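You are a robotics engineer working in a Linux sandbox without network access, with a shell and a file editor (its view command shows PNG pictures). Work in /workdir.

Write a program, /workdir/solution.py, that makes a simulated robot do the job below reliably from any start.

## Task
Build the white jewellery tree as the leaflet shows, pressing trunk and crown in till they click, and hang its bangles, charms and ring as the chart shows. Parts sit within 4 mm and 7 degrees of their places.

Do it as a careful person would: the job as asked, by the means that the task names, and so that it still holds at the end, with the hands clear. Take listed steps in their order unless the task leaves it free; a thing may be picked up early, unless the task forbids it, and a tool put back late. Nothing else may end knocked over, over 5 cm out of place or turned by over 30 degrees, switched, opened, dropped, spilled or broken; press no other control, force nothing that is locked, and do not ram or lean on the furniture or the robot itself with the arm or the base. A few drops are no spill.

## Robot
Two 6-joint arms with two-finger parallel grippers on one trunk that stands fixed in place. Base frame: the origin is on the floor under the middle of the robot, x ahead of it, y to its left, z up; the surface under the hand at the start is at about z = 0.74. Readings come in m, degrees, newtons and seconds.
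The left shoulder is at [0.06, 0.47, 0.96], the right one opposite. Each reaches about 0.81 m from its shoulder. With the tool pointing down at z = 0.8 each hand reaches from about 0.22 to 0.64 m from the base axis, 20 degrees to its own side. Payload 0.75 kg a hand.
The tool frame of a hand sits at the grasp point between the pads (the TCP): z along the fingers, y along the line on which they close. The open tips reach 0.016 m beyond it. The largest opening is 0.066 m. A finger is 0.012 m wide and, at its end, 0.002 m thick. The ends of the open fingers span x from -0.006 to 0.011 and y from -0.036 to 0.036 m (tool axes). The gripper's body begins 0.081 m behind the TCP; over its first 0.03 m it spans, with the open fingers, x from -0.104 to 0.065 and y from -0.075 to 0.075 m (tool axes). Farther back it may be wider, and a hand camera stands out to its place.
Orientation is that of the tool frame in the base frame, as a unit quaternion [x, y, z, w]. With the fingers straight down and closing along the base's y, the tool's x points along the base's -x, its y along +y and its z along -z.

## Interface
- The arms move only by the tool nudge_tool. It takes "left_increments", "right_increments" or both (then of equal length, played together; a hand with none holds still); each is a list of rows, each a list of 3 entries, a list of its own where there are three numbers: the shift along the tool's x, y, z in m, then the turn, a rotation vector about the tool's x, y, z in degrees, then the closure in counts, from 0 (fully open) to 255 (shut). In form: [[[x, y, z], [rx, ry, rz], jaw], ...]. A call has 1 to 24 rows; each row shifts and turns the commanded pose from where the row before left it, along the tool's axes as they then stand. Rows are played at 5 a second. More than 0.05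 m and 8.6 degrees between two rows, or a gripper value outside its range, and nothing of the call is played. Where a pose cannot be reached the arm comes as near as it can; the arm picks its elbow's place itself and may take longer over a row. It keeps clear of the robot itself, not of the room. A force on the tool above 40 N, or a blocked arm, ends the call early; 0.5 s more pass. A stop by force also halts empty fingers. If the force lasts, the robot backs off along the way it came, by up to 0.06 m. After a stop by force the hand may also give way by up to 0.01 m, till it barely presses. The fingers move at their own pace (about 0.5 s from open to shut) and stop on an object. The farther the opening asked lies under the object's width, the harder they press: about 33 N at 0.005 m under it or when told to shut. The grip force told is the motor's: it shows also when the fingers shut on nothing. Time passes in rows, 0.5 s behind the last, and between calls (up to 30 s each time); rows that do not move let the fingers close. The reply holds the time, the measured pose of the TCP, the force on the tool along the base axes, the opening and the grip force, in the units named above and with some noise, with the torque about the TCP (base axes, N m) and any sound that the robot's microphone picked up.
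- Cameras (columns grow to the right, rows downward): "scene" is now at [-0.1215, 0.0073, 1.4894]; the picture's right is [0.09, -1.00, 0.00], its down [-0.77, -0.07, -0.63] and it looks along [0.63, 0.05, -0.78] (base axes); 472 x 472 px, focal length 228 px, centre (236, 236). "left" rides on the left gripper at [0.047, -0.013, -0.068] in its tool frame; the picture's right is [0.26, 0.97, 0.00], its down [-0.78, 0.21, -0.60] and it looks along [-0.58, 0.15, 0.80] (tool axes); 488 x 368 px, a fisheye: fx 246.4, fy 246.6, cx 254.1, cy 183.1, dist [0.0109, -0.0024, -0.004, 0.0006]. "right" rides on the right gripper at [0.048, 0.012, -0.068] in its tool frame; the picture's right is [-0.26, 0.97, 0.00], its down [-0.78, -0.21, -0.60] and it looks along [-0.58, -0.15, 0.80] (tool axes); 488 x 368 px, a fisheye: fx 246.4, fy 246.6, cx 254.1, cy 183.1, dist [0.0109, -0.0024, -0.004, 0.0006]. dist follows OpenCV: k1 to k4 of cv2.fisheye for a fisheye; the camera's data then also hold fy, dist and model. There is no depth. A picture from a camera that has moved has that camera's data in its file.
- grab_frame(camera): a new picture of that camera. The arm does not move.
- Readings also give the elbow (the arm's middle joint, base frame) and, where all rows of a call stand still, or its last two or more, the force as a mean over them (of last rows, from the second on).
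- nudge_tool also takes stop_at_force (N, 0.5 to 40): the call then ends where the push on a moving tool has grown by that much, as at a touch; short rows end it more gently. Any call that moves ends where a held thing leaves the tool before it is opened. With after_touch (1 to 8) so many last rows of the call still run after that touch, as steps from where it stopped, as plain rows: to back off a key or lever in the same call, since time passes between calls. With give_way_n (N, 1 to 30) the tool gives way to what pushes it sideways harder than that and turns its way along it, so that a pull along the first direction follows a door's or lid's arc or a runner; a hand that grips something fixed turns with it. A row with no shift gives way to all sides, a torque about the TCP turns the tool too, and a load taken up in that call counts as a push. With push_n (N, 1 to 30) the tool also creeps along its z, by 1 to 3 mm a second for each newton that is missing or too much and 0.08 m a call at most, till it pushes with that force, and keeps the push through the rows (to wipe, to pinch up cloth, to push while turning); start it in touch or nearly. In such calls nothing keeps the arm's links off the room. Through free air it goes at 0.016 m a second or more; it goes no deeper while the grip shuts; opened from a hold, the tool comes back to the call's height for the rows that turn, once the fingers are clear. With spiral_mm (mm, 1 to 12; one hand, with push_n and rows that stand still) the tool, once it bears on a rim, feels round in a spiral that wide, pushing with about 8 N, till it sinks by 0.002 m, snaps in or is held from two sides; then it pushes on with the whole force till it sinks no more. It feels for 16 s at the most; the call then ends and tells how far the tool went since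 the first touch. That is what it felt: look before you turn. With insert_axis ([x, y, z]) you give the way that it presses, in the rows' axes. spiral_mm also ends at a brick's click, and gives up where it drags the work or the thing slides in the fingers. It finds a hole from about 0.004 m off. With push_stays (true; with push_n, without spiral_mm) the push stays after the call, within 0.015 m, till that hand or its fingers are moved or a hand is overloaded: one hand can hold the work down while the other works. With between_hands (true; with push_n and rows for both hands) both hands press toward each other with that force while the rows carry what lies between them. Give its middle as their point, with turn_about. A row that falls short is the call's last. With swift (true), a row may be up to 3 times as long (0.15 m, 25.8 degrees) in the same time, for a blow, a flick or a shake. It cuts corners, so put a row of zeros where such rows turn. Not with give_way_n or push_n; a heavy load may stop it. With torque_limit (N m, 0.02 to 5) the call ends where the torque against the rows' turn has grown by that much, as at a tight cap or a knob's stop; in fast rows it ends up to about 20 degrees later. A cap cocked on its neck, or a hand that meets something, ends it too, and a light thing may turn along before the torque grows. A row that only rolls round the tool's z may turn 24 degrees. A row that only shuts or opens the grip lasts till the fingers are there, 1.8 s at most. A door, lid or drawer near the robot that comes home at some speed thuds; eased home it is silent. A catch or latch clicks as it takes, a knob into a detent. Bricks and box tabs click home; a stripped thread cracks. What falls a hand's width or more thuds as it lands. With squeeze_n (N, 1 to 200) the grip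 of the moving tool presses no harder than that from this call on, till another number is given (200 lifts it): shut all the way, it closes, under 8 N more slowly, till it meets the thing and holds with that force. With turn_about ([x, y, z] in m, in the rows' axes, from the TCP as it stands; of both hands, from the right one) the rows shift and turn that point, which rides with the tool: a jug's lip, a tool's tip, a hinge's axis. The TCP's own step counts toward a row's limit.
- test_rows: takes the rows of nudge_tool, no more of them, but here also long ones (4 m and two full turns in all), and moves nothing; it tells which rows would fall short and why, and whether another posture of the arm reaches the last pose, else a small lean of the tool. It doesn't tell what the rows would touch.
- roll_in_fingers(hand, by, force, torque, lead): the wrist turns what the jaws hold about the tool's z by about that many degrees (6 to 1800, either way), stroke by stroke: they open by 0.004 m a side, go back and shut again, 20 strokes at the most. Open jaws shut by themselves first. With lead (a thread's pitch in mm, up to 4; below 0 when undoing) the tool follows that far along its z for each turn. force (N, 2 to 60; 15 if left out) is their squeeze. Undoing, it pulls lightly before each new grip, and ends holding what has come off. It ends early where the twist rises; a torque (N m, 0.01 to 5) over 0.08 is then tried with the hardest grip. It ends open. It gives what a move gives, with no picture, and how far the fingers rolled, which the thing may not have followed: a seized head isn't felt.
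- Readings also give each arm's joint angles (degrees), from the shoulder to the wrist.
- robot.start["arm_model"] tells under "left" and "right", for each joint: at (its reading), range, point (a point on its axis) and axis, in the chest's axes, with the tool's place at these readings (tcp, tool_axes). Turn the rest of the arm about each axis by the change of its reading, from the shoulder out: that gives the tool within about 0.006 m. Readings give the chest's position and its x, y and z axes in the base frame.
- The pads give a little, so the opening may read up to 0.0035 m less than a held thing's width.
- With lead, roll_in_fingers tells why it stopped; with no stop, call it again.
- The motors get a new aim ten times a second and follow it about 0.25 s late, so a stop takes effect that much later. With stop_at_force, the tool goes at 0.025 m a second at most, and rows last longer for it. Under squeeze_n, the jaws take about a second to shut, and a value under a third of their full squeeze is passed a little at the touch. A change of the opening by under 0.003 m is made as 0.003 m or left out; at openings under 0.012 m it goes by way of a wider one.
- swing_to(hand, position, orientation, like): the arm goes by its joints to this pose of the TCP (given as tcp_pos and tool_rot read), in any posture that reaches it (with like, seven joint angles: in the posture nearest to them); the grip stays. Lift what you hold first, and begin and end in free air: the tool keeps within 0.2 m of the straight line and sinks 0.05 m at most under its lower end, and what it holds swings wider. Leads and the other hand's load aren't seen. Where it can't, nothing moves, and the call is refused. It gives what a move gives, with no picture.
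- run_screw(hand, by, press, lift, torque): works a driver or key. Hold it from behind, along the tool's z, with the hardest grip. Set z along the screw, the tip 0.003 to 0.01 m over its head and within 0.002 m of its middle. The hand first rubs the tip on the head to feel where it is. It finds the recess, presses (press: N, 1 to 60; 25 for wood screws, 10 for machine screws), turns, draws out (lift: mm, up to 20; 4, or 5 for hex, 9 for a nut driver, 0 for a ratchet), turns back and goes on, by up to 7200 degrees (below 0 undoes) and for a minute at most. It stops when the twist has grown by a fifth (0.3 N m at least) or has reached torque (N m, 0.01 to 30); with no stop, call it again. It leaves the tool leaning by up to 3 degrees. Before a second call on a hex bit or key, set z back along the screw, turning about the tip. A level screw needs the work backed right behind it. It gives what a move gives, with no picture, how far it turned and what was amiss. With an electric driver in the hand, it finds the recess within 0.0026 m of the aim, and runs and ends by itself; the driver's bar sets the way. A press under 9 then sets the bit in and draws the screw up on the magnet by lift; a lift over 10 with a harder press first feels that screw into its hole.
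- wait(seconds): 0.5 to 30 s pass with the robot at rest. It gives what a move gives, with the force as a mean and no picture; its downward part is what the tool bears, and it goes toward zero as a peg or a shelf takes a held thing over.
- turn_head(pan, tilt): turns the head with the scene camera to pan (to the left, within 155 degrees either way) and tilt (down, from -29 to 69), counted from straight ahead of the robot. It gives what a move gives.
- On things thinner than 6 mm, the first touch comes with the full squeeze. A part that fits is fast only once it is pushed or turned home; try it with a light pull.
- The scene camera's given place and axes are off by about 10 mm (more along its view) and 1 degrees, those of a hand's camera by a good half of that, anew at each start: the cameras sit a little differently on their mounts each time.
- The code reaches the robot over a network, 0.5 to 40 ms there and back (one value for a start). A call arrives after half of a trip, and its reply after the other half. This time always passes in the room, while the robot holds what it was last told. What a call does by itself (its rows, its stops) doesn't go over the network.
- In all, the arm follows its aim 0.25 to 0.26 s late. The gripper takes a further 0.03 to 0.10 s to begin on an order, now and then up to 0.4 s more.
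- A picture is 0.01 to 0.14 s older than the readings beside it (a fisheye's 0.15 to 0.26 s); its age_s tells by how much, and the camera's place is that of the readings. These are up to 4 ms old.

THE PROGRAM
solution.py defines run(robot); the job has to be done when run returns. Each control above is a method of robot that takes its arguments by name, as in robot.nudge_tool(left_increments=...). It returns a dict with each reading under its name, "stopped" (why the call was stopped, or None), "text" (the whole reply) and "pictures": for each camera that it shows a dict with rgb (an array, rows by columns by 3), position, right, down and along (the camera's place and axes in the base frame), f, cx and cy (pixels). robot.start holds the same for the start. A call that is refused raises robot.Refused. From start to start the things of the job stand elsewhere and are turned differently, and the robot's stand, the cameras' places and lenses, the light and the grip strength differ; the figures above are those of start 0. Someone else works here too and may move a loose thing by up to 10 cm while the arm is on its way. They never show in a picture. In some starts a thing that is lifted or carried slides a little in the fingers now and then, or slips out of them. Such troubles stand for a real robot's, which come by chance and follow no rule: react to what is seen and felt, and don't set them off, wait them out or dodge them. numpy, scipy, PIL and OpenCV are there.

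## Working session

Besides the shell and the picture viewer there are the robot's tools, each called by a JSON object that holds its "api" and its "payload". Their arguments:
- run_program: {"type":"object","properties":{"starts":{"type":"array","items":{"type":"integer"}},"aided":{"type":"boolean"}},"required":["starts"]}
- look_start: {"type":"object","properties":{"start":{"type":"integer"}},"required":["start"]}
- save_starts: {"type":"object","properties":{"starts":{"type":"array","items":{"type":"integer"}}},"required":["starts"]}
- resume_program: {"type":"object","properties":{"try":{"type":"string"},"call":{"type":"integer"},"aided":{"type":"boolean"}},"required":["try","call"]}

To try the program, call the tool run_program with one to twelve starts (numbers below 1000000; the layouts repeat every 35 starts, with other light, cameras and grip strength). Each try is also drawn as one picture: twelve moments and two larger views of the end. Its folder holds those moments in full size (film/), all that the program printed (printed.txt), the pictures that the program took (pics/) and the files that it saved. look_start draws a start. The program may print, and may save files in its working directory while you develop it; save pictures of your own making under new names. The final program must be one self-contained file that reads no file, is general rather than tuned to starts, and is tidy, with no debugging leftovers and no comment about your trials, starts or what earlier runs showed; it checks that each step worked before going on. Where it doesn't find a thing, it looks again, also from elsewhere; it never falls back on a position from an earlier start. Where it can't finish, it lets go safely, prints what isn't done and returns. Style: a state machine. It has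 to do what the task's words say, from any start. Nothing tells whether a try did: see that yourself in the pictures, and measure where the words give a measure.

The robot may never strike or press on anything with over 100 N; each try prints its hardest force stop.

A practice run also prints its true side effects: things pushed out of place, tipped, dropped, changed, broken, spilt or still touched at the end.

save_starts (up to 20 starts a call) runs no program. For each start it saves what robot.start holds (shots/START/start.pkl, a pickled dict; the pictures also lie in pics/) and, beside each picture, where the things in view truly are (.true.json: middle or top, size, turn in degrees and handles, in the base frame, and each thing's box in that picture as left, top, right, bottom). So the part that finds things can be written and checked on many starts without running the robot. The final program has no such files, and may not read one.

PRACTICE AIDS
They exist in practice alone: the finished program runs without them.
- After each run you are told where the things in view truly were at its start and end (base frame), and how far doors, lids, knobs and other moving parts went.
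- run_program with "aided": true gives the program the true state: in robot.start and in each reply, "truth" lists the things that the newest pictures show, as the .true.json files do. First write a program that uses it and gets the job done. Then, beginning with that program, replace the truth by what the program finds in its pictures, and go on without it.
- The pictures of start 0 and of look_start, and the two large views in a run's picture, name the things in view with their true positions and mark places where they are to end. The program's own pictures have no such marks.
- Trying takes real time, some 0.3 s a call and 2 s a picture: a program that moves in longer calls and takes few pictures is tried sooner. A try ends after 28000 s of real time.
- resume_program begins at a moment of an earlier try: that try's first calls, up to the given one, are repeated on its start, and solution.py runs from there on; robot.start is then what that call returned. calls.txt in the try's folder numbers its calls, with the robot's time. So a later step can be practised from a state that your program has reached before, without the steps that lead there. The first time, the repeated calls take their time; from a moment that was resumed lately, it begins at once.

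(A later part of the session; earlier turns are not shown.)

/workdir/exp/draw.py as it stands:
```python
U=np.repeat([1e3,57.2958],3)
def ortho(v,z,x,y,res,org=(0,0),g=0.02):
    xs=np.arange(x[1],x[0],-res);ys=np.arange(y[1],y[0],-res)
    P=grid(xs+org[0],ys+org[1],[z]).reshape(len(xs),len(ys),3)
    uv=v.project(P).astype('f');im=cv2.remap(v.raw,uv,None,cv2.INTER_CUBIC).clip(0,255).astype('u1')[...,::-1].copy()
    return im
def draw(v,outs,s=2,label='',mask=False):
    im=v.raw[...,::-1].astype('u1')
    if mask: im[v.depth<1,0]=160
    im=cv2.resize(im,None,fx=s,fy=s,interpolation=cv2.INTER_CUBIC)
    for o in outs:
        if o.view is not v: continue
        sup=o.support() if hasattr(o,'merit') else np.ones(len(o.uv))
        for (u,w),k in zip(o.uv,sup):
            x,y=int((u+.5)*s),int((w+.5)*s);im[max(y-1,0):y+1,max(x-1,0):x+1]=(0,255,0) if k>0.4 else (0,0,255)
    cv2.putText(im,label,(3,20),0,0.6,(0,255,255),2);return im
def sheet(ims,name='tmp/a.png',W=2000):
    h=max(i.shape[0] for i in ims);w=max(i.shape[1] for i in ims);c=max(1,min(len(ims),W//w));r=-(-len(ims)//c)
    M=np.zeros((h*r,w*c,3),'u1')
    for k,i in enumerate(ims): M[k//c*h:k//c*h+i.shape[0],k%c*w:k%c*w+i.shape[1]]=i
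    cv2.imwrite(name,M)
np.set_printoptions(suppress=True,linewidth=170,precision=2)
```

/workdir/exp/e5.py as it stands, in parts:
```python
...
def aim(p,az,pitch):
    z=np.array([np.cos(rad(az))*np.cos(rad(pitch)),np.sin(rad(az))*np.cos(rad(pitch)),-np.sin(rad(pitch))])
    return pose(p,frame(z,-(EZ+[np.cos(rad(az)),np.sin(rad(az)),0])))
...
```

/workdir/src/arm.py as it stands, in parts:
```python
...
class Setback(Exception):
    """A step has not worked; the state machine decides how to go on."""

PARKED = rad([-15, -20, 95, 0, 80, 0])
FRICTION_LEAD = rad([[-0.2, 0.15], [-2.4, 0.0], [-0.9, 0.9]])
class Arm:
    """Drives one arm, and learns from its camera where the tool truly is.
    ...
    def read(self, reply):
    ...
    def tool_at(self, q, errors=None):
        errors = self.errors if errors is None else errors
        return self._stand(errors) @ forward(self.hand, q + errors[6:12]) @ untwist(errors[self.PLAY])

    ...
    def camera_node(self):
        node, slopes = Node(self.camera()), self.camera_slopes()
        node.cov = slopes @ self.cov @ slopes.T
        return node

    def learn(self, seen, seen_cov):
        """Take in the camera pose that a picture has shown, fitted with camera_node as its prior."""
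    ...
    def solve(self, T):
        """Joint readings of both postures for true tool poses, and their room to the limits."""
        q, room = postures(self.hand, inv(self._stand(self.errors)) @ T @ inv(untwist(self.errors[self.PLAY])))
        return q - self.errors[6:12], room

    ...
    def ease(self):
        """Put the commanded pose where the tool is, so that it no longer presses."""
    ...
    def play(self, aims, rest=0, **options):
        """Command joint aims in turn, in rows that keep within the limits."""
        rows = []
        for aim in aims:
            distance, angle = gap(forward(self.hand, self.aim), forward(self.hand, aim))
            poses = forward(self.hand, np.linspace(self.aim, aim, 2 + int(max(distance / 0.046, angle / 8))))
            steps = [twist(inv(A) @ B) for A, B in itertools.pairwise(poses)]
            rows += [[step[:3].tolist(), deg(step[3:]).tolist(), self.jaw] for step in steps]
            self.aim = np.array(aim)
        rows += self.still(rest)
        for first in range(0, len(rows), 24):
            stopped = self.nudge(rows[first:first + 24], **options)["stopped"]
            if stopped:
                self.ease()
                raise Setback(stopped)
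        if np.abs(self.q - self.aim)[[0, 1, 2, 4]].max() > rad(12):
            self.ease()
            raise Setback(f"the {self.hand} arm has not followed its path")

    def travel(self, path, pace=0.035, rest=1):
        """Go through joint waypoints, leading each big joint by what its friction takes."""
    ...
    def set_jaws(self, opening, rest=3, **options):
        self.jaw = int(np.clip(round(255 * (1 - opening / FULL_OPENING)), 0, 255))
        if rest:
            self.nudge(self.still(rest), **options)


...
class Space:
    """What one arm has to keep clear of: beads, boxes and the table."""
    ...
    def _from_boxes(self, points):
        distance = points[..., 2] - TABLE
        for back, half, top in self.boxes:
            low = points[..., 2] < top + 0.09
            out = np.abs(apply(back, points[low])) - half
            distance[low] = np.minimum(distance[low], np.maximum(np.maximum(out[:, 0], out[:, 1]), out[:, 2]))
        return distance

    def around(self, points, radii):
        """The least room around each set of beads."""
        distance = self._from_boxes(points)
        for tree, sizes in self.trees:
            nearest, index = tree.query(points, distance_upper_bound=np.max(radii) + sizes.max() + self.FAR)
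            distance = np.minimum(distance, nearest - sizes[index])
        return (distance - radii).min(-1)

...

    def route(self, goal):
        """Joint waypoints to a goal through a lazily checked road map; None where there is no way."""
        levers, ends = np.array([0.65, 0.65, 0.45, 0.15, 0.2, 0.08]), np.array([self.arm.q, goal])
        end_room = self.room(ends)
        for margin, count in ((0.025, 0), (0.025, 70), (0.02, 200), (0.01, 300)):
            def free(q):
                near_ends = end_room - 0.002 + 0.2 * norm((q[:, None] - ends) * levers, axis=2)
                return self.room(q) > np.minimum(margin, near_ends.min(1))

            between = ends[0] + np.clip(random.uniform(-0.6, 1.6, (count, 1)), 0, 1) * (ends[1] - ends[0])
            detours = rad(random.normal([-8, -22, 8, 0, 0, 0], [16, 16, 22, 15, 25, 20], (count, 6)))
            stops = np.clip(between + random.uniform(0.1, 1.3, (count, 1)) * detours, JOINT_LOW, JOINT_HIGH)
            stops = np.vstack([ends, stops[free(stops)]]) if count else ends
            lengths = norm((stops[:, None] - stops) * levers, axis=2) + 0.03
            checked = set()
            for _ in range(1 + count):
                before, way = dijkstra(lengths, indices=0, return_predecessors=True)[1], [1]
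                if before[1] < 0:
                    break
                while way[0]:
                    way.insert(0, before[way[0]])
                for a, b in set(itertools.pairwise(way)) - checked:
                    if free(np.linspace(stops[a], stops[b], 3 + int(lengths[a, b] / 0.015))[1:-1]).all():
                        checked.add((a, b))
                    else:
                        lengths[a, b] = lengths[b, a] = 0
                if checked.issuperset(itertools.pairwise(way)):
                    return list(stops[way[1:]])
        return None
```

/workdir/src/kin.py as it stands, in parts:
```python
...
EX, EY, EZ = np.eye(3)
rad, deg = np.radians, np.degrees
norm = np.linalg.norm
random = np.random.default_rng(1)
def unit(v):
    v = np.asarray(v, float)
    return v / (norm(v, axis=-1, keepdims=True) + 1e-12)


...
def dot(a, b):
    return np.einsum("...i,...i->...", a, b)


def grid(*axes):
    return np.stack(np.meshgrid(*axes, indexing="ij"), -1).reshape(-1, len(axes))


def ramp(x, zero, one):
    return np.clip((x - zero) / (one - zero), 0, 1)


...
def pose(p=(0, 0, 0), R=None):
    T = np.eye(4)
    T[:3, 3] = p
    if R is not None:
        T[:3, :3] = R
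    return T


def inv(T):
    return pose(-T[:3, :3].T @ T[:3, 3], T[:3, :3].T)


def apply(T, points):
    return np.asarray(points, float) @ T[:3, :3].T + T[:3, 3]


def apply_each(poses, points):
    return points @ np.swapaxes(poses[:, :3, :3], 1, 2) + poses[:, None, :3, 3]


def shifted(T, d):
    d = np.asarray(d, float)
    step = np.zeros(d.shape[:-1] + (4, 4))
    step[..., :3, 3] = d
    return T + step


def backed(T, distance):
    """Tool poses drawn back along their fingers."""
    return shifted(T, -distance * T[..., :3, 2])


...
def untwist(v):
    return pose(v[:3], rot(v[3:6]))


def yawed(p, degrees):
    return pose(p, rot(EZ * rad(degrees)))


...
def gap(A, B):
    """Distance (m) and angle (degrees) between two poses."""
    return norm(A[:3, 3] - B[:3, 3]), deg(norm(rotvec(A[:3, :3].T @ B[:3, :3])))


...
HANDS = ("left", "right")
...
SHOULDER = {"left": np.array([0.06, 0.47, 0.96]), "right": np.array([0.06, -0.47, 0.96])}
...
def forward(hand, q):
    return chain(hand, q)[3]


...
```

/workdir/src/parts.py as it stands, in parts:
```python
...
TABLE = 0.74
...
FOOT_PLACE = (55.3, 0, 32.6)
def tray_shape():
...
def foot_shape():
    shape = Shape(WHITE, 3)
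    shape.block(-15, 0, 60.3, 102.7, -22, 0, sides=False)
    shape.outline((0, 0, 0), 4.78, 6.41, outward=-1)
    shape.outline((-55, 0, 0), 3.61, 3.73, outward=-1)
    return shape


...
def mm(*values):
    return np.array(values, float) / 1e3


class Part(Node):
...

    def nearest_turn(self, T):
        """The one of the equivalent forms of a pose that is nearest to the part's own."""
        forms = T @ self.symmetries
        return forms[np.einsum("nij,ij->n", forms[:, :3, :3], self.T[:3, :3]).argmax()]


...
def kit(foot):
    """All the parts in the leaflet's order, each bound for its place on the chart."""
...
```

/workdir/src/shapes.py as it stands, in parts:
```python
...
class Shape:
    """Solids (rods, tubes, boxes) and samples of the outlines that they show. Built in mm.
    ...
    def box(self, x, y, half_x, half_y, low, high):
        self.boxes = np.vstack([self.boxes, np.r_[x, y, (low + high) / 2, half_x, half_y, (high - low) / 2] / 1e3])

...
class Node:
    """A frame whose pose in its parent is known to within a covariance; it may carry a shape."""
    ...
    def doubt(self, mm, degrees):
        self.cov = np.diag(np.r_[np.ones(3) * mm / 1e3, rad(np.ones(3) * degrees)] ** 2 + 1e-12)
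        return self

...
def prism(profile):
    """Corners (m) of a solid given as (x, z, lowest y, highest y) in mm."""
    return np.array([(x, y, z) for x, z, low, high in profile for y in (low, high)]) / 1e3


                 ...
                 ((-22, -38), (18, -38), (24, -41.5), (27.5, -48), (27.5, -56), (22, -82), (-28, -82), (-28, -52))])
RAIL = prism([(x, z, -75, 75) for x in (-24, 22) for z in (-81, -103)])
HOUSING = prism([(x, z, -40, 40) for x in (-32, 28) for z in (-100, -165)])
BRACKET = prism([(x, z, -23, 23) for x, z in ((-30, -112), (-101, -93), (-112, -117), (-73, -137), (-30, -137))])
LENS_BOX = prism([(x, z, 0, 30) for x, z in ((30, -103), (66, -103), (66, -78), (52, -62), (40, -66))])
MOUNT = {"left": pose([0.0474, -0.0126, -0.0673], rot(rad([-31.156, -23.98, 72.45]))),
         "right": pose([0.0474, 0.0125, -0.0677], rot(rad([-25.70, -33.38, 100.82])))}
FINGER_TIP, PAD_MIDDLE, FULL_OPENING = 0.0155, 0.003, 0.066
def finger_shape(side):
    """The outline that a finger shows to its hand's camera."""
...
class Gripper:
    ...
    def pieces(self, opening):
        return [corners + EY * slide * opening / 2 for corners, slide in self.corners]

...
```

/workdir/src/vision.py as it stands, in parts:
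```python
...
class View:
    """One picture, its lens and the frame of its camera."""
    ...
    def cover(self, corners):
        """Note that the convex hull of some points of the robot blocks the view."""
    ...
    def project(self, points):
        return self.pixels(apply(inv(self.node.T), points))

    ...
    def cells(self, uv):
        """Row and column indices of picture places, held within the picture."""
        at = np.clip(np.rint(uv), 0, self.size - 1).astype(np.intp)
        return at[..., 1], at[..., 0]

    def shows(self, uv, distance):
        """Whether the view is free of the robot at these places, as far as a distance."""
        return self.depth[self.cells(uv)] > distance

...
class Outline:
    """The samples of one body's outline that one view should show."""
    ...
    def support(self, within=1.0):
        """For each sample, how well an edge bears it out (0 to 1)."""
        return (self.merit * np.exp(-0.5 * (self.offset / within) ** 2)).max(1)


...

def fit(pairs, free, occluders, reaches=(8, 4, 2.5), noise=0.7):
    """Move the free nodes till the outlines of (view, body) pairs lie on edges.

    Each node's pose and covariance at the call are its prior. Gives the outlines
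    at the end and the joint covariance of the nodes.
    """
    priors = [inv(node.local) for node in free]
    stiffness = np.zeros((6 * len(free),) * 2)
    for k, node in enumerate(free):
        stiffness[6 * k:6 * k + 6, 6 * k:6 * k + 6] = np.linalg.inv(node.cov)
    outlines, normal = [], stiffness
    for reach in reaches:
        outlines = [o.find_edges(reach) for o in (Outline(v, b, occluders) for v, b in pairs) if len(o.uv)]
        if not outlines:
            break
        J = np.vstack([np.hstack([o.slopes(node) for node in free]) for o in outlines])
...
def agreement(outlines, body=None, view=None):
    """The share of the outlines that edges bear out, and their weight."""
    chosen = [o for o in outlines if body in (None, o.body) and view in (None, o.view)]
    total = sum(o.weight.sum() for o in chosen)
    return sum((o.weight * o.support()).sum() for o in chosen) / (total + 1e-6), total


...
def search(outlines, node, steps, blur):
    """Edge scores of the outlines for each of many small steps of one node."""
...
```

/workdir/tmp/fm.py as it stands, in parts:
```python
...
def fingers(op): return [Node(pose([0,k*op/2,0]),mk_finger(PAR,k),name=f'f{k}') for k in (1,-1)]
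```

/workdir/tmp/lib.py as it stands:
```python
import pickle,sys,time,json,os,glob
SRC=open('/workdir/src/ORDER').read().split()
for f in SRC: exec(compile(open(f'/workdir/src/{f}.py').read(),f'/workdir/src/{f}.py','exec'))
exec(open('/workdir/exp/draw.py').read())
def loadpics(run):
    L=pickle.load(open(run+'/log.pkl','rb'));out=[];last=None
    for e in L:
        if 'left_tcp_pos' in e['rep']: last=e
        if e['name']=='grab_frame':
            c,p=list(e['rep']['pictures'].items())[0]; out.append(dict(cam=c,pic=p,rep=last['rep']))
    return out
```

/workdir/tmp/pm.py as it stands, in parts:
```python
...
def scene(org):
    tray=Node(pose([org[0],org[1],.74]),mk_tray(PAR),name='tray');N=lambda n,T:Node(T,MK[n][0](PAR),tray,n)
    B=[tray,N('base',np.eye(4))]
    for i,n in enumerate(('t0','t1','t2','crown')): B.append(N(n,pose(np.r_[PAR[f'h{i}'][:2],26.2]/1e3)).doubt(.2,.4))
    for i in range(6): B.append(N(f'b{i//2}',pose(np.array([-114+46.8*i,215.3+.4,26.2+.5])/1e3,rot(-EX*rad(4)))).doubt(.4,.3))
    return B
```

```bash
cd /workdir; python3 - <<'E'
s=open('src/shapes.py').read()
s=s.replace("RAIL = prism([(x, z, -75, 75) for x in (-24, 22) for z in (-81, -103)])","RAIL = prism([(x, z, -y, y) for x in (-28, 20) for z, y in ((-81, 75), (-103, 75), (-128, 52))])")
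s=s.replace("((30, -103), (66, -103), (66, -78), (52, -62), (40, -66))","((24, -100), (66, -90), (66, -74), (52, -62), (40, -66))").replace("prism([(x, z, 0, 30) for","prism([(x, z, 2, 27) for")
open('src/shapes.py','w').write(s)
s=open('src/arm.py').read()
s=s.replace('''        if np.abs(self.q - self.aim)[[0, 1, 2, 4]].max() > rad(12):
            self.ease()
            raise Setback(f"the {self.hand} arm has not followed its path")
''','''        distance, angle = gap(forward(self.hand, self.aim), forward(self.hand, self.q))
        if distance > 0.1 or angle > 12:
            self.ease()
            raise Setback(f"the {self.hand} arm has not followed its path")
        if abs(self.aim[3] - self.q[3]) > rad(90):
            self.ease()
''')
open('src/arm.py','w').write(s)
E
cat > src/scene.py <<'E'


# ---------------------------------------------------------------- the scene

SIGHT = unit([-0.26, 0, 0.96])
LEVERS = np.array([0.65, 0.65, 0.45, 0.15, 0.2, 0.08])


def posture_cost(q, room):
    """Dislike of joint limits and of a straight wrist; endless beyond the limits."""
    cost = 2 * ramp(room, rad(12), 0) + 2 * ramp(np.abs(q[..., 4]), rad(20), rad(5))
    return np.where(room > 0, cost, np.inf)


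class Scene:
    """Both arms, and all that they have seen of the table."""

    def __init__(self, robot):
        self.robot = robot
        self.arms = [Arm(robot, hand) for hand in HANDS]
        self.tray = Node(pose([0.45, 0, TABLE]), tray_shape())
        self.foot = Node(pose(mm(*FOOT_PLACE)), foot_shape(), self.tray).doubt([1, 1, 0.05], [0.02, 0.02, 0.5])
        self.stand = Node(np.eye(4), Shape())
        self.stand.shape.box(-125, 0, 300, 800, 0, 835)
        self.stand.shape.box(-200, 0, 200, 250, 0, 1700)
        self.parts, self.signs, self.clutter = kit(self.foot), [], np.zeros((0, 4))
        self.views = []

    def other(self, arm):
        return self.arms[1 - self.arms.index(arm)]

    def bodies(self):
        return [self.tray, self.foot] + self.signs + [part for part in self.parts if part.found]

    def space(self, arm, without=None, alone=False):
        """The room that an arm has; `alone` leaves out the other arm, which can be moved away."""
        other = self.other(arm)
        left_out = (without, arm.held, other.held if alone else None)
        beads = [body.beads for body in self.bodies() if body not in left_out] + [self.clutter]
        boxes = [(inv(body.T @ pose(box[:3])), box[3:], apply(body.T, box[:3])[2] + box[5])
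                 for body in self.bodies() + [self.stand] if not len(body.shape.beads) for box in body.shape.boxes]
        load = None
        if arm.held and arm.held is not without:
            load = np.c_[apply(arm.held.local, arm.held.shape.beads[:, :3]), arm.held.shape.beads[:, 3]]
        return Space(arm, np.vstack(beads + ([] if alone else [other.beads()])), boxes, load)

    def move(self, arm, goal, rest=2):
        """Bring an arm to a posture through free air, sending the other away if it is in the way."""
        space, other = self.space(arm), self.other(arm)
        crowded = space.room(goal[None]) < min(0.02, self.space(arm, alone=True).room(goal[None])[0] - 0.001)
        path = None if crowded and not other.held else space.route(goal)
        if path is None and not other.held and norm(other.q - PARKED) > 0.2:
            other.travel(self.space(other).route(PARKED) or [])
            path = self.space(arm).route(goal)
        if path is None:
            raise Setback(f"the {arm.hand} arm has no free way")
        arm.travel(path, rest=rest)

    # Looking

    def picture(self, camera, node=None, balance=(1, 1, 1)):
        view = View(self.robot.grab_frame(camera=camera)["pictures"][camera], node, balance)
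        for arm in self.arms:
            for corners in arm.gripper.pieces(arm.opening)[:5 if arm.hand == camera else None]:
                view.cover(apply(arm.tool.T, corners))
            if arm.hand != camera:
                links, cube = arm.links(arm.q)[:, :3], 0.04 * grid(*[(-1, 1)] * 3)
                for a, b in ((SHOULDER[arm.hand], links[0]), (links[0], links[-2]), links[-2:]):
                    view.cover(np.vstack([a + cube, b + cube]))
        return view

    def look(self, arm):
        """Take a picture with a hand, and learn from the fixed things in it where the hand is."""
        view = self.picture(arm.hand, arm.camera_node(), arm.balance)
        marks = [self.tray, self.foot] + [part for part in self.parts if part.placed and part.clicks]
        cov = locate(view, marks, self.bodies(), [self.foot])
        if cov is not None:
            arm.learn(view.node.T, cov)
        view.node, view.arm = arm.camera_node(), arm
        self.views = self.views[-39:] + [view]
        return view

    def vantage(self, arm, points, distance, dislike):
        """A posture in free air from which the hand's camera sees some points, or None."""
        count, target, space = 3000, points.mean(0), self.space(arm)
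        tools = np.tile(np.eye(4), (count, 1, 1))
        tools[:, :3, :3] = Rotation.random(count, random).as_matrix()
        sights, stretch = tools[:, :3, :3] @ SIGHT, random.uniform(0, 1, count) ** 2
        eyes = target - sights * distance * (1 + stretch[:, None])
        tools[:, :3, 3] = eyes - tools[:, :3, :3] @ arm.mount[:3, 3]
        q, room = arm.solve(tools)
        cost = posture_cost(q, room) + 2 * norm((q - arm.q) * LEVERS, axis=2) + (dislike(sights) + 3 * stretch)[:, None]
        q, cost = q[np.arange(count), cost.argmin(1)], cost.min(1)
        best = np.argsort(cost)[:min(120, np.isfinite(cost).sum())]
        best = best[space.room(q[best]) > 0.022][:25] if len(best) else best
        for k in best:
            cost[k] += 10 * np.mean(space.blocks(eyes[k], points))
        return q[best[cost[best].argmin()]] if len(best) else None

    def look_at(self, arm, points, distance, dislike):
        goal = self.vantage(arm, np.atleast_2d(points), distance, dislike)
        if goal is None:
            return None
        self.move(arm, goal, rest=3)
        return self.look(arm)

    def refine(self, views, bodies, reaches=(8, 4, 2.5), anchors=()):
        """Fit bodies to views; gives how well the last view bears out the first body.

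        The cameras after the first may shift within their doubt, held by the anchors.
        """
        cameras = [view.node for view in views[1:]]
        saved = [camera.local for camera in cameras]
        pairs = list(itertools.product(views, list(bodies) + list(anchors)))
        outlines, cov = fit(pairs, list(bodies) + cameras, self.bodies(), reaches)
        for k, body in enumerate(bodies):
            body.cov = cov[6 * k:6 * k + 6, 6 * k:6 * k + 6]
        for camera, local in zip(cameras, saved):
            camera.local = local
        return outlines


def locate(view, marks, occluders, loose=()):
    """Fit a camera's pose to landmarks; gives its covariance, or None if they are not seen."""
    node, pairs = view.node, [(view, mark) for mark in marks]
    free = [node] + list(loose)
    saved = [each.local for each in free]
    outlines = [o for o in (Outline(view, mark, occluders) for mark in marks) if len(o.uv)]
    if not outlines:
        return None
    slopes = np.vstack([o.slopes(node) for o in outlines])
    blur = np.sqrt(np.mean(dot(slopes @ node.cov, slopes)))
    starts = [np.zeros(6)]
    if blur > 2.5:
        steps = 1.3 * random.multivariate_normal(np.zeros(6), node.cov, 3000)
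        starts += list(steps[np.argsort(-search(outlines, node, steps, 4))[:4]])
    results = []
    for start in starts:
        for each, local in zip(free, saved):
            each.local = local
        outlines, cov = fit(pairs, free, occluders, (12, 8, 4, 2.5) if blur > 2.5 else (6, 3), start)
        results.append((agreement(outlines), cov, [each.local for each in free]))
    (share, weight), cov, poses = max(results, key=lambda result: result[0])
    seen = share > 0.35 and weight > 25
    for k, each in enumerate(free):
        each.local = poses[k] if seen else saved[k]
        if seen and k:
            each.cov = cov[6 * k:6 * k + 6, 6 * k:6 * k + 6]
    return cov[:6, :6] if seen else None


def white_samples(view, foot):
    """Colours of the white foot's top, scaled to their mean."""
    points = apply(foot.T, grid(mm(-45, -25, 15, 30), np.linspace(-0.08, 0.08, 10), [0]))
    uv = view.project(points)
    colours = np.float32(view.raw[view.cells(uv[view.shows(uv, 1.0)])])
    colours = colours[(colours.min(1) > 70) & (colours.max(1) < 252)]
    return colours.mean(1, keepdims=True) / colours


def find_tray(scene, view):
    """Place the tray by a picture of the scene camera; says whether it was seen."""
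    tray, marks, results = scene.tray, [scene.tray, scene.foot], []
    tray.local = middle = pose([0.45, 0, TABLE])
    outlines = [Outline(view, mark, marks) for mark in marks]
    steps = grid(np.arange(-0.2, 0.25, 0.006), np.arange(-0.25, 0.25, 0.006), [0], [0], [0], rad([-2, 0, 2]))
    scores = search(outlines, tray, steps, 2)
    for _ in range(5):
        step = steps[scores.argmax()]
        scores[norm(steps[:, :2] - step[:2], axis=1) < 0.012] = 0
        tray.local = middle @ untwist(step)
        outlines, _ = fit([(view, mark) for mark in marks], [tray.doubt(15, 1.5)], marks, (4, 3, 2))
        results.append((agreement(outlines)[0], tray.local))
    share, seen = max(results, key=lambda result: result[0])
    heading = deg(math.atan2(seen[1, 0], seen[0, 0]))
    tray.local = yawed(np.r_[seen[:2, 3], TABLE], heading if abs(heading) > 4 else 0)
    view.node.local = tray.local @ inv(seen) @ view.node.T
    return share > 0.3


def find_mount(scene, arm):
    """Find where a hand's camera sits from how it sees the fingers; says whether it did."""
    camera, pairs = Node(MOUNT[arm.hand]).doubt(8, 0.7), []
    for opening in (0.03, 0.047, FULL_OPENING):
        arm.set_jaws(opening, rest=4)
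        view = View(scene.robot.grab_frame(camera=arm.hand)["pictures"][arm.hand], camera)
        pairs += [(view, Node(pose(EY * (side * arm.opening / 2 + 0.0002)), finger_shape(side))) for side in (1, -1)]
    shifts = np.arange(-0.021, 0.0211, 0.0015)
    steps, results = grid(shifts, shifts, shifts, [0], [0], [0]), []
    scores = search([Outline(view, finger, []) for view, finger in pairs[2:]], camera, steps, 6)
    for _ in range(3):
        step, camera.local = steps[scores.argmax()], MOUNT[arm.hand]
        scores[norm(steps - step, axis=1) < 0.004] = 0
        results.append((agreement(fit(pairs, [camera], [], (16, 8, 4, 2.5, 2.5), step)[0])[0], camera.local))
    share, arm.mount = max(results, key=lambda result: result[0])
    return share > 0.5
E
cat > src/plan.py <<'E'


# ---------------------------------------------------------- choosing grasps

JAW_SLACK, STANDOFF, HANDOVER_COST = 0.012, 0.05, 7.0


def room_cost(room, least):
    return np.where(room > least, 2.5 * ramp(room, least + 0.005, least) + 0.7 * ramp(room, 0.02, 0), np.inf)


def by_width(measure, poses, widths):
    """Apply a measure of room to poses in groups of the same jaw opening."""
    room = np.zeros(len(poses))
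    for width in np.unique(widths):
        room[widths == width] = measure(poses[widths == width], width)
    return room


class Planner:
    """Finds the cheapest chain of grasps that takes one part from where it is to its place."""

    ALOFT = pose([0, 0, 2.0])

    def __init__(self, scene, part, shunned=()):
        self.scene, self.part = scene, part
        grasps = part.grasps(part.T[2, :3])
        own = Space(scene.arms[0], part.shape.beads + [0, 0, 2.0, 0], [])
        grasps = grasps[by_width(own.hand_room, self.ALOFT @ grasps["T"], grasps["width"]) > -0.0015]
        room = np.min([by_width(own.hand_room, backed(self.ALOFT @ grasps["T"], back), grasps["width"] + JAW_SLACK)
                       for back in (0, 0.025)], 0)
        grasps["cost"] += 2 * ramp(room, 0.0055, 0.0025)
        for T in shunned:
            grasps["cost"] += 4 * ramp(norm(grasps["T"][:, :3, 2] - T[:3, 2], axis=1), 0.5, 0.1)
        self.grasps = grasps[room > 0.0025]
        self.place_costs = {}

    def rate(self, arm, grasps, forms, shifts, least):
        """Costs of holding the part in the best of some equivalent poses and shifting it from there.

        Gives, for each grasp, the cost, the part's pose and the joints at the first shift,
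        where the hand also has to come or go along its fingers.
        """
        tools = (forms[:, None] @ grasps["T"]).reshape(-1, 4, 4)
        widths = np.tile(grasps["width"], len(forms)) + JAW_SLACK
        keys = np.c_[tools[:, :3].reshape(-1, 12), widths] @ np.sqrt(np.arange(2.5, 15))
        _, first, spread = np.unique(keys.round(7), return_index=True, return_inverse=True)
        tools, widths = tools[first], widths[first]
        stops = [shifted(tools, shift) for shift in shifts]
        stops += [backed(stops[0], back) for back in (STANDOFF / 2, STANDOFF)]
        q, room = arm.solve(np.array(stops))
        cost = (posture_cost(q, room).max(0) + 0.3 * norm((q[0] - arm.q) * LEVERS, axis=2)
                + np.where(np.abs(q - q[0]).max((0, 3)) < rad(45), 0, np.inf))
        q, cost = q[:, np.arange(len(tools)), cost.argmin(1)], cost.min(1)
        space, room = self.scene.space(arm, self.part, alone=True), np.where(np.isfinite(cost), 1.0, -1.0)
        for joints in q:
            alive = np.flatnonzero(room > least)
            room[alive] = np.minimum(room[alive], by_width(space.room, joints[alive], widths[alive]))
        cost = (cost + room_cost(room, least))[spread].reshape(len(forms), -1)
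        form = cost.argmin(0)
        return cost.min(0), forms[form], q[0][spread].reshape(len(forms), -1, 6)[form, np.arange(len(grasps))]

    def picking(self, arm):
        lift = self.part.way_out()
        cost, _, q = self.rate(arm, self.grasps, self.part.T[None], [0 * lift, lift], 0.0008)
        return cost, q

    def placing(self, arm, grasps):
        part = self.part
        cost, form, q = self.rate(arm, grasps, part.goal @ part.symmetries, part.way[::-1] @ part.support.T[:3, :3].T, 0.003)
        camera_above = (form @ grasps["T"])[:, 2, 0]
        return cost + bool(part.peg) * (1 + camera_above), form, q

    def place_cost(self, arm):
        if arm not in self.place_costs:
            self.place_costs[arm] = self.placing(arm, self.grasps)[0] + self.grasps["cost"]
        return self.place_costs[arm]

    def beside(self, giver, grasp, cost, most=250):
        """Costs of the other hand's grasps, with the room that the giver's grasp leaves them."""
        beads = np.vstack([giver.gripper.beads(grasp["width"] + slack) for slack in (0, JAW_SLACK)])
        space = Space(self.scene.other(giver), np.c_[apply(self.ALOFT @ grasp["T"], beads[:, :3]), beads[:, 3]], [])
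        best, total = np.argsort(cost)[:min(most, np.isfinite(cost).sum())], np.full(len(cost), np.inf)
        room = by_width(space.hand_room, self.ALOFT @ self.grasps["T"][best], self.grasps["width"][best] + JAW_SLACK)
        total[best] = cost[best] + room_cost(room, 0.008)
        return total

    def meeting(self, giver, given, taken):
        """The cost of a place in the air where both hands can hold the part, and their joints there."""
        count, arms = 4000, (giver, self.scene.other(giver))
        poses = np.tile(np.eye(4), (count, 1, 1))
        poses[:, :3, :3] = Rotation.random(count, random).as_matrix()
        poses[:, :3, 3] = random.uniform([0.28, -0.2, 0.86], [0.46, 0.2, 1.08], (count, 3))
        cost, joints = 6 * (poses[:, 2, 3] - 0.86), []
        for arm, grasp in zip(arms, (given, taken)):
            q, room = arm.solve(np.array([backed(poses @ grasp["T"], back) for back in (0, STANDOFF)]))
            each = (posture_cost(q, room).max(0) + 0.5 * norm((q[0] - arm.q) * LEVERS, axis=2)
                    + np.where(np.abs(q[1] - q[0]).max(2) < rad(40), 0, np.inf))
            joints.append(q[:, np.arange(count), each.argmin(1)])
            cost += each.min(1)
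        best = np.argsort(cost)[:min(150, np.isfinite(cost).sum())]
        for arm, q in zip(arms, joints):
            space = self.scene.space(arm, self.part, alone=True)
            for stop in q:
                best = best[space.room(stop[best], 0.04) > 0.02] if len(best) else best
        beads = self.part.shape.beads
        best = best[space.around(apply_each(poses[best], beads[:, :3]), beads[:, 3]) > 0.02] if len(best) else best
        return (cost[best[0]], joints[0][0, best[0]], joints[1][0, best[0]]) if len(best) else (np.inf, None, None)

    def passing(self, giver, grasp, depth):
        """The cost of going on by so many handovers, the other hand's grasp and both arms' joints."""
        taker = self.scene.other(giver)
        if depth == 1:
            cost = self.beside(giver, grasp, self.place_cost(taker))
        else:
            cost = self.grasps["cost"] + random.uniform(0, 1, len(self.grasps))
            cost, onward = self.beside(giver, grasp, cost, 800), np.full(len(cost), np.inf)
            last = self.place_cost(giver)
            for k in varied(self.grasps, last, 6):
                onward = np.minimum(onward, self.beside(giver, self.grasps[k], cost, 150) + last[k])
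            cost = onward
        for k in varied(self.grasps, cost, 3):
            extra, *joints = self.meeting(giver, grasp, self.grasps[k])
            if np.isfinite(extra):
                return cost[k] + extra + depth * HANDOVER_COST, self.grasps[k], joints
        return np.inf, None, None

    def first_grasp(self):
        """The arm, grasp and joints with which to pick the part up, or None."""
        picks = {arm: self.picking(arm) for arm in self.scene.arms}
        least, choice = np.inf, None
        for depth, arm in itertools.product(range(3), picks):
            cost, q = picks[arm]
            cost = cost + (self.grasps["cost"] if depth or not np.isfinite(cost).any() else self.place_cost(arm))
            for k in varied(self.grasps, cost, (1, 14, 6)[depth]):
                if cost[k] + depth * (HANDOVER_COST + 3) < least:
                    total = cost[k] + (self.passing(arm, self.grasps[k], depth)[0] if depth else 0)
                    if total < least:
                        least, choice = total, (arm, self.grasps[k], q[k])
        self.cost = least
        return choice


def varied(grasps, cost, count):
    """Indices of the cheapest grasps that differ well from one another."""
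    cost, chosen = cost.copy(), []
    marks = np.c_[grasps["T"][:, :3, 2], (grasps["T"][:, :3, 3] + 0.008 * grasps["T"][:, :3, 2]) / 0.02]
    while len(chosen) < count and np.isfinite(cost).any():
        chosen.append(cost.argmin())
        cost += 4 * ramp(norm(marks - marks[chosen[-1]], axis=1), 1.2, 0.3)
        cost[chosen[-1]] = np.inf
    return chosen
E
python3 - <<'E'
s=open('/workdir/src/vision.py').read()
s=s.replace("reaches=(8, 4, 2.5), noise=0.7):","reaches, start=None, noise=0.7):")
s=s.replace('''    Each node's pose and covariance at the call are its prior. Gives the outlines
    at the end and the joint covariance of the nodes.
    """
    priors = [inv(node.local) for node in free]
''','''    Each node's pose and covariance at the call are its prior; the first may start a
    step away from there. Gives the outlines at the end and the nodes' joint covariance.
    """
    priors = [inv(node.local) for node in free]
    if start is not None:
        free[0].local = free[0].local @ untwist(start)
''')
open('/workdir/src/vision.py','w').write(s)
s=open('/workdir/src/arm.py').read()
s=s.replace('''    def route(self, goal):''','''    def blocks(self, eye, points):
        """Which points cannot be seen from the eye."""
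        rays, spare = points - eye, 0.014
        along = np.clip((self.beads[:, :3] - eye) @ unit(rays).T, 0, norm(rays, axis=1) - spare)
        miss = norm(eye + along[..., None] * unit(rays) - self.beads[:, None, :3], axis=2)
        steps = eye + np.linspace(0.1, 0.95, 18)[:, None, None] * rays
        return (miss < self.beads[:, 3:] + 0.003).any(0) | (self._from_boxes(steps) < 0).any(0)

    def route(self, goal):''')
s=s.replace("        levers, ends = np.array([0.65, 0.65, 0.45, 0.15, 0.2, 0.08]), np.array([self.arm.q, goal])\n","        ends = np.array([self.arm.q, goal])\n").replace("* levers","* LEVERS")
s=s.replace("PARKED = rad(","LEVERS = np.array([0.65, 0.65, 0.45, 0.15, 0.2, 0.08])\nPARKED = rad(")
open('/workdir/src/arm.py','w').write(s)
s=open('/workdir/src/scene.py').read()
s=s.replace("LEVERS = np.array([0.65, 0.65, 0.45, 0.15, 0.2, 0.08])\n","")
open('/workdir/src/scene.py','w').write(s)
s=open('/workdir/src/parts.py').read()
s=s.replace('''    def nearest_turn(''','''    def way_out(self):
        """The lift that frees the part: along its peg if that points down, else straight up."""
        return 0.04 * (self.T[:3, 2] if self.peg and self.T[2, 2] > 0.99 else EZ)

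    def nearest_turn(''')
open('/workdir/src/parts.py','w').write(s)
E
echo "kin shapes vision parts arm scene plan" > src/ORDER
cat > tmp/feas.py <<'E'
exec(open('tmp/lib.py').read())
class R: start=pickle.load(open('shots/6/start.pkl','rb'))
def desc(T): z=T[:3,2];return 'az %.0f pitch %.0f camz %.1f'%(deg(np.arctan2(z[1],z[0])),-deg(np.arcsin(z[2])),T[2,0])
for org in eval(sys.argv[1]):
    sc=Scene(R);sc.tray.local=pose([*org,TABLE])
    for a in sc.arms: a.q=PARKED.copy();a.tool.local=a.tool_at(a.q)
    for p in sc.parts: p.found=True;p.local=sc.tray.T@(p.slot if p.slot is not None else pose(mm(-60,-140,16)))
    print('==',org)
    for p in sc.parts:
        t=time.time();pl=Planner(sc,p);c=pl.first_grasp()
        if c is None: print(p.name,'NONE',[np.isfinite(pl.picking(a)[0]).sum() for a in sc.arms],[np.isfinite(pl.place_cost(a)).sum() for a in sc.arms])
        else:
            arm,g,q=c;pc,form,_=pl.placing(arm,g[None])
            print('%-19s'%p.name,len(pl.grasps),arm.hand,'cost %.1f'%pl.cost,'at',apply(g['T'],[.003,0,.008])*1e3,desc(p.T@g['T']),'->',desc(form[0]@g['T']) if np.isfinite(pc[0]) else 'pass',[np.isfinite(pl.place_cost(a)).sum().item() for a in sc.arms],'%.1fs'%(time.time()-t))
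        p.parent=p.support;p.local=p.seat;p.placed=True
E
OMP_NUM_THREADS=1 python3 tmp/feas.py '[(.555,.05),(.405,-.1)]'
```

```text
== (0.555, 0.05)
long trunk          1374 left cost 2.0 at [ 0.24 -0.36 35.92] az -57 pitch 30 camz -0.9 -> az -57 pitch 30 camz -0.9 [210, 10] 0.3s
medium trunk        892 left cost 2.2 at [ 0.43 -0.22 65.37] az -27 pitch 15 camz -1.0 -> az -27 pitch 15 camz -1.0 [148, 84] 0.3s
short trunk         828 left cost 1.6 at [ 0.14 -0.41 50.25] az -72 pitch 30 camz -0.9 -> az -72 pitch 30 camz -0.9 [208, 94] 0.3s
crown               2050 left cost 4.1 at [ 0.32 -0.29 22.75] az -42 pitch 30 camz -0.9 -> az -42 pitch 30 camz -0.9 [676, 296] 0.6s
long right bough    1005 left cost 15.5 at [ 0.03 -1.75 13.03] az 91 pitch 64 camz 0.4 -> pass [0, 55] 0.5s
long left bough     1005 left cost 4.2 at [-0.   79.05 28.25] az -90 pitch 41 camz -0.8 -> az -66 pitch 45 camz -0.7 [108, 0] 0.3s
medium right bough  1124 left cost 17.4 at [-2.11 -2.17 11.75] az 44 pitch 33 camz -0.8 -> pass [74, 90] 0.6s
medium left bough   1124 left cost 4.6 at [ 0.31 60.65 28.24] az -42 pitch 35 camz -0.4 -> az -65 pitch 38 camz -0.4 [50, 0] 0.2s
short right bough NONE [np.int64(69), np.int64(0)] [np.int64(0), np.int64(15)]
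short left bough    1042 left cost 4.3 at [ 0.24 45.07 27.73] az -33 pitch 55 camz -0.3 -> az -6 pitch 57 camz -0.2 [143, 10] 0.2s
spur                1416 left cost 7.3 at [ 0.14 -0.41 35.75] az -72 pitch 30 camz -0.9 -> az 18 pitch 30 camz -0.9 [92, 72] 0.2s
green ring          2832 right cost 7.1 at [-1.11 -2.21  6.47] az 63 pitch 45 camz 0.7 -> az 33 pitch 45 camz 0.7 [1152, 864] 0.7s
teal bangle         504 right cost 8.7 at [-16.25  28.15   0.  ] az -0 pitch 60 camz -0.5 -> pass [276, 0] 0.2s
purple bangle       504 right cost 1.7 at [-27.81  16.65   0.  ] az -0 pitch 50 camz 0.6 -> az 24 pitch 20 camz 0.9 [0, 192] 0.1s
yellow bangle NONE [np.int64(0), np.int64(40)] [np.int64(0), np.int64(0)]
red bangle          504 right cost 8.7 at [-16.25  28.15   0.  ] az -0 pitch 60 camz -0.5 -> pass [240, 264] 0.2s
orange bangle       504 right cost 8.6 at [-16.25  28.15   0.  ] az -0 pitch 60 camz -0.5 -> pass [504, 0] 0.2s
blue bangle         504 right cost 3.2 at [-0.96 32.15  0.  ] az -0 pitch 50 camz -0.6 -> az 22 pitch 40 camz 0.8 [0, 240] 0.1s
square charm        274 right cost 12.2 at [-15.5    8.95   0.  ] az -0 pitch 30 camz 0.9 -> pass [10, 0] 0.7s
heart charm         274 right cost 10.4 at [-15.5    8.95   0.  ] az -0 pitch 30 camz 0.9 -> pass [62, 0] 0.2s
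== (0.405, -0.1)
long trunk          1374 left cost 2.4 at [ 0.14 -0.41 58.08] az -72 pitch 30 camz -0.9 -> az -72 pitch 30 camz -0.9 [176, 398] 0.4s
medium trunk        892 right cost 2.1 at [-0.39  0.19 65.25] az 153 pitch 30 camz -0.9 -> az -27 pitch 30 camz -0.9 [144, 474] 0.4s
short trunk         828 left cost 1.9 at [ 0.03 -0.43 50.25] az -87 pitch 30 camz -0.9 -> az -87 pitch 30 camz -0.9 [200, 634] 0.4s
crown               2050 right cost 3.8 at [ 0.11  0.22 22.57] az 63 pitch 60 camz -0.5 -> az 63 pitch 60 camz -0.5 [582, 1070] 0.7s
long right bough    1005 left cost 14.7 at [ 0.03 -1.75 13.03] az 91 pitch 64 camz 0.4 -> pass [0, 100] 0.6s
long left bough     1005 left cost 4.4 at [ 0.22 79.15 28.22] az -52 pitch 46 camz -0.5 -> az -25 pitch 49 camz -0.4 [102, 83] 0.3s
medium right bough  1124 left cost 16.9 at [-0.   60.9  28.05] az -91 pitch 86 camz 0.1 -> pass [33, 151] 1.3s
medium left bough   1124 left cost 4.6 at [ 0.31 60.65 28.24] az -42 pitch 35 camz -0.4 -> az -65 pitch 38 camz -0.4 [58, 10] 0.2s
short right bough NONE [np.int64(88), np.int64(0)] [np.int64(0), np.int64(62)]
short left bough    1042 left cost 3.8 at [-0.   44.85 27.8 ] az -90 pitch 41 camz -0.8 -> az -68 pitch 45 camz -0.7 [115, 121] 0.2s
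spur                1416 left cost 6.0 at [-0.09 -0.42 35.75] az -102 pitch 30 camz -0.9 -> az -12 pitch 30 camz -0.9 [40, 128] 0.3s
green ring          2832 right cost 5.2 at [-0.04  0.75  5.3 ] az -87 pitch 60 camz 0.5 -> az 18 pitch 60 camz 0.5 [1056, 1152] 1.1s
teal bangle         504 right cost 0.6 at [-8.41 31.39  0.  ] az -0 pitch 75 camz -0.3 -> az 24 pitch 15 camz -1.0 [276, 240] 0.2s
purple bangle       504 right cost 2.2 at [-16.25  28.15   0.  ] az -0 pitch 60 camz 0.5 -> az 24 pitch -0 camz -1.0 [0, 96] 0.1s
yellow bangle       504 right cost 9.5 at [-27.81  16.65   0.  ] az -0 pitch 50 camz 0.6 -> pass [276, 0] 0.2s
red bangle          504 right cost 0.6 at [-8.41 31.39  0.  ] az -0 pitch 75 camz -0.3 -> az -26 pitch 15 camz -1.0 [0, 504] 0.2s
orange bangle       504 right cost 0.5 at [ 0.  32.5  0. ] az -135 pitch 90 camz 0.0 -> az 22 pitch 0 camz 1.0 [264, 240] 0.2s
blue bangle         504 right cost 3.0 at [ 0.  32.5  0. ] az -135 pitch 90 camz 0.0 -> az 22 pitch 15 camz -1.0 [0, 456] 0.1s
square charm        274 right cost 11.9 at [17.08  2.25  0.  ] az -180 pitch 40 camz 0.8 -> pass [18, 0] 0.4s
heart charm         274 right cost 4.1 at [17.08  2.25  0.  ] az -180 pitch 40 camz 0.8 -> az -32 pitch 40 camz 0.8 [48, 68] 0.1s
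```

```bash
cd /workdir; ls; wc -l src/*; ls runs tmp exp
```

```text
exp
mk.sh
pics
runs
shots
solution.py
src
start0
tmp
    1 src/ORDER
  293 src/arm.py
  192 src/kin.py
  309 src/parts.py
  152 src/plan.py
  195 src/scene.py
  269 src/shapes.py
  265 src/vision.py
 1676 total
exp:
basic.py
draw.py
e1.py
e2.py
e3.py
e4.py
e5.py

runs:
002_start1
004_start0
005_start41
005_start6
006_start6
007_start13
007_start9
008_start6

tmp:
a.png
b.png
bodies.pkl
feas.py
fm.py
k.py
kd.pkl
kin_old.py
lib.py
m13.pkl
o0.png
o1.png
o2.png
o3.png
ortho.py
par.json
pm.py
sheet.py
t.py
t2.py
undist.py
up.py
vision_old.py
```

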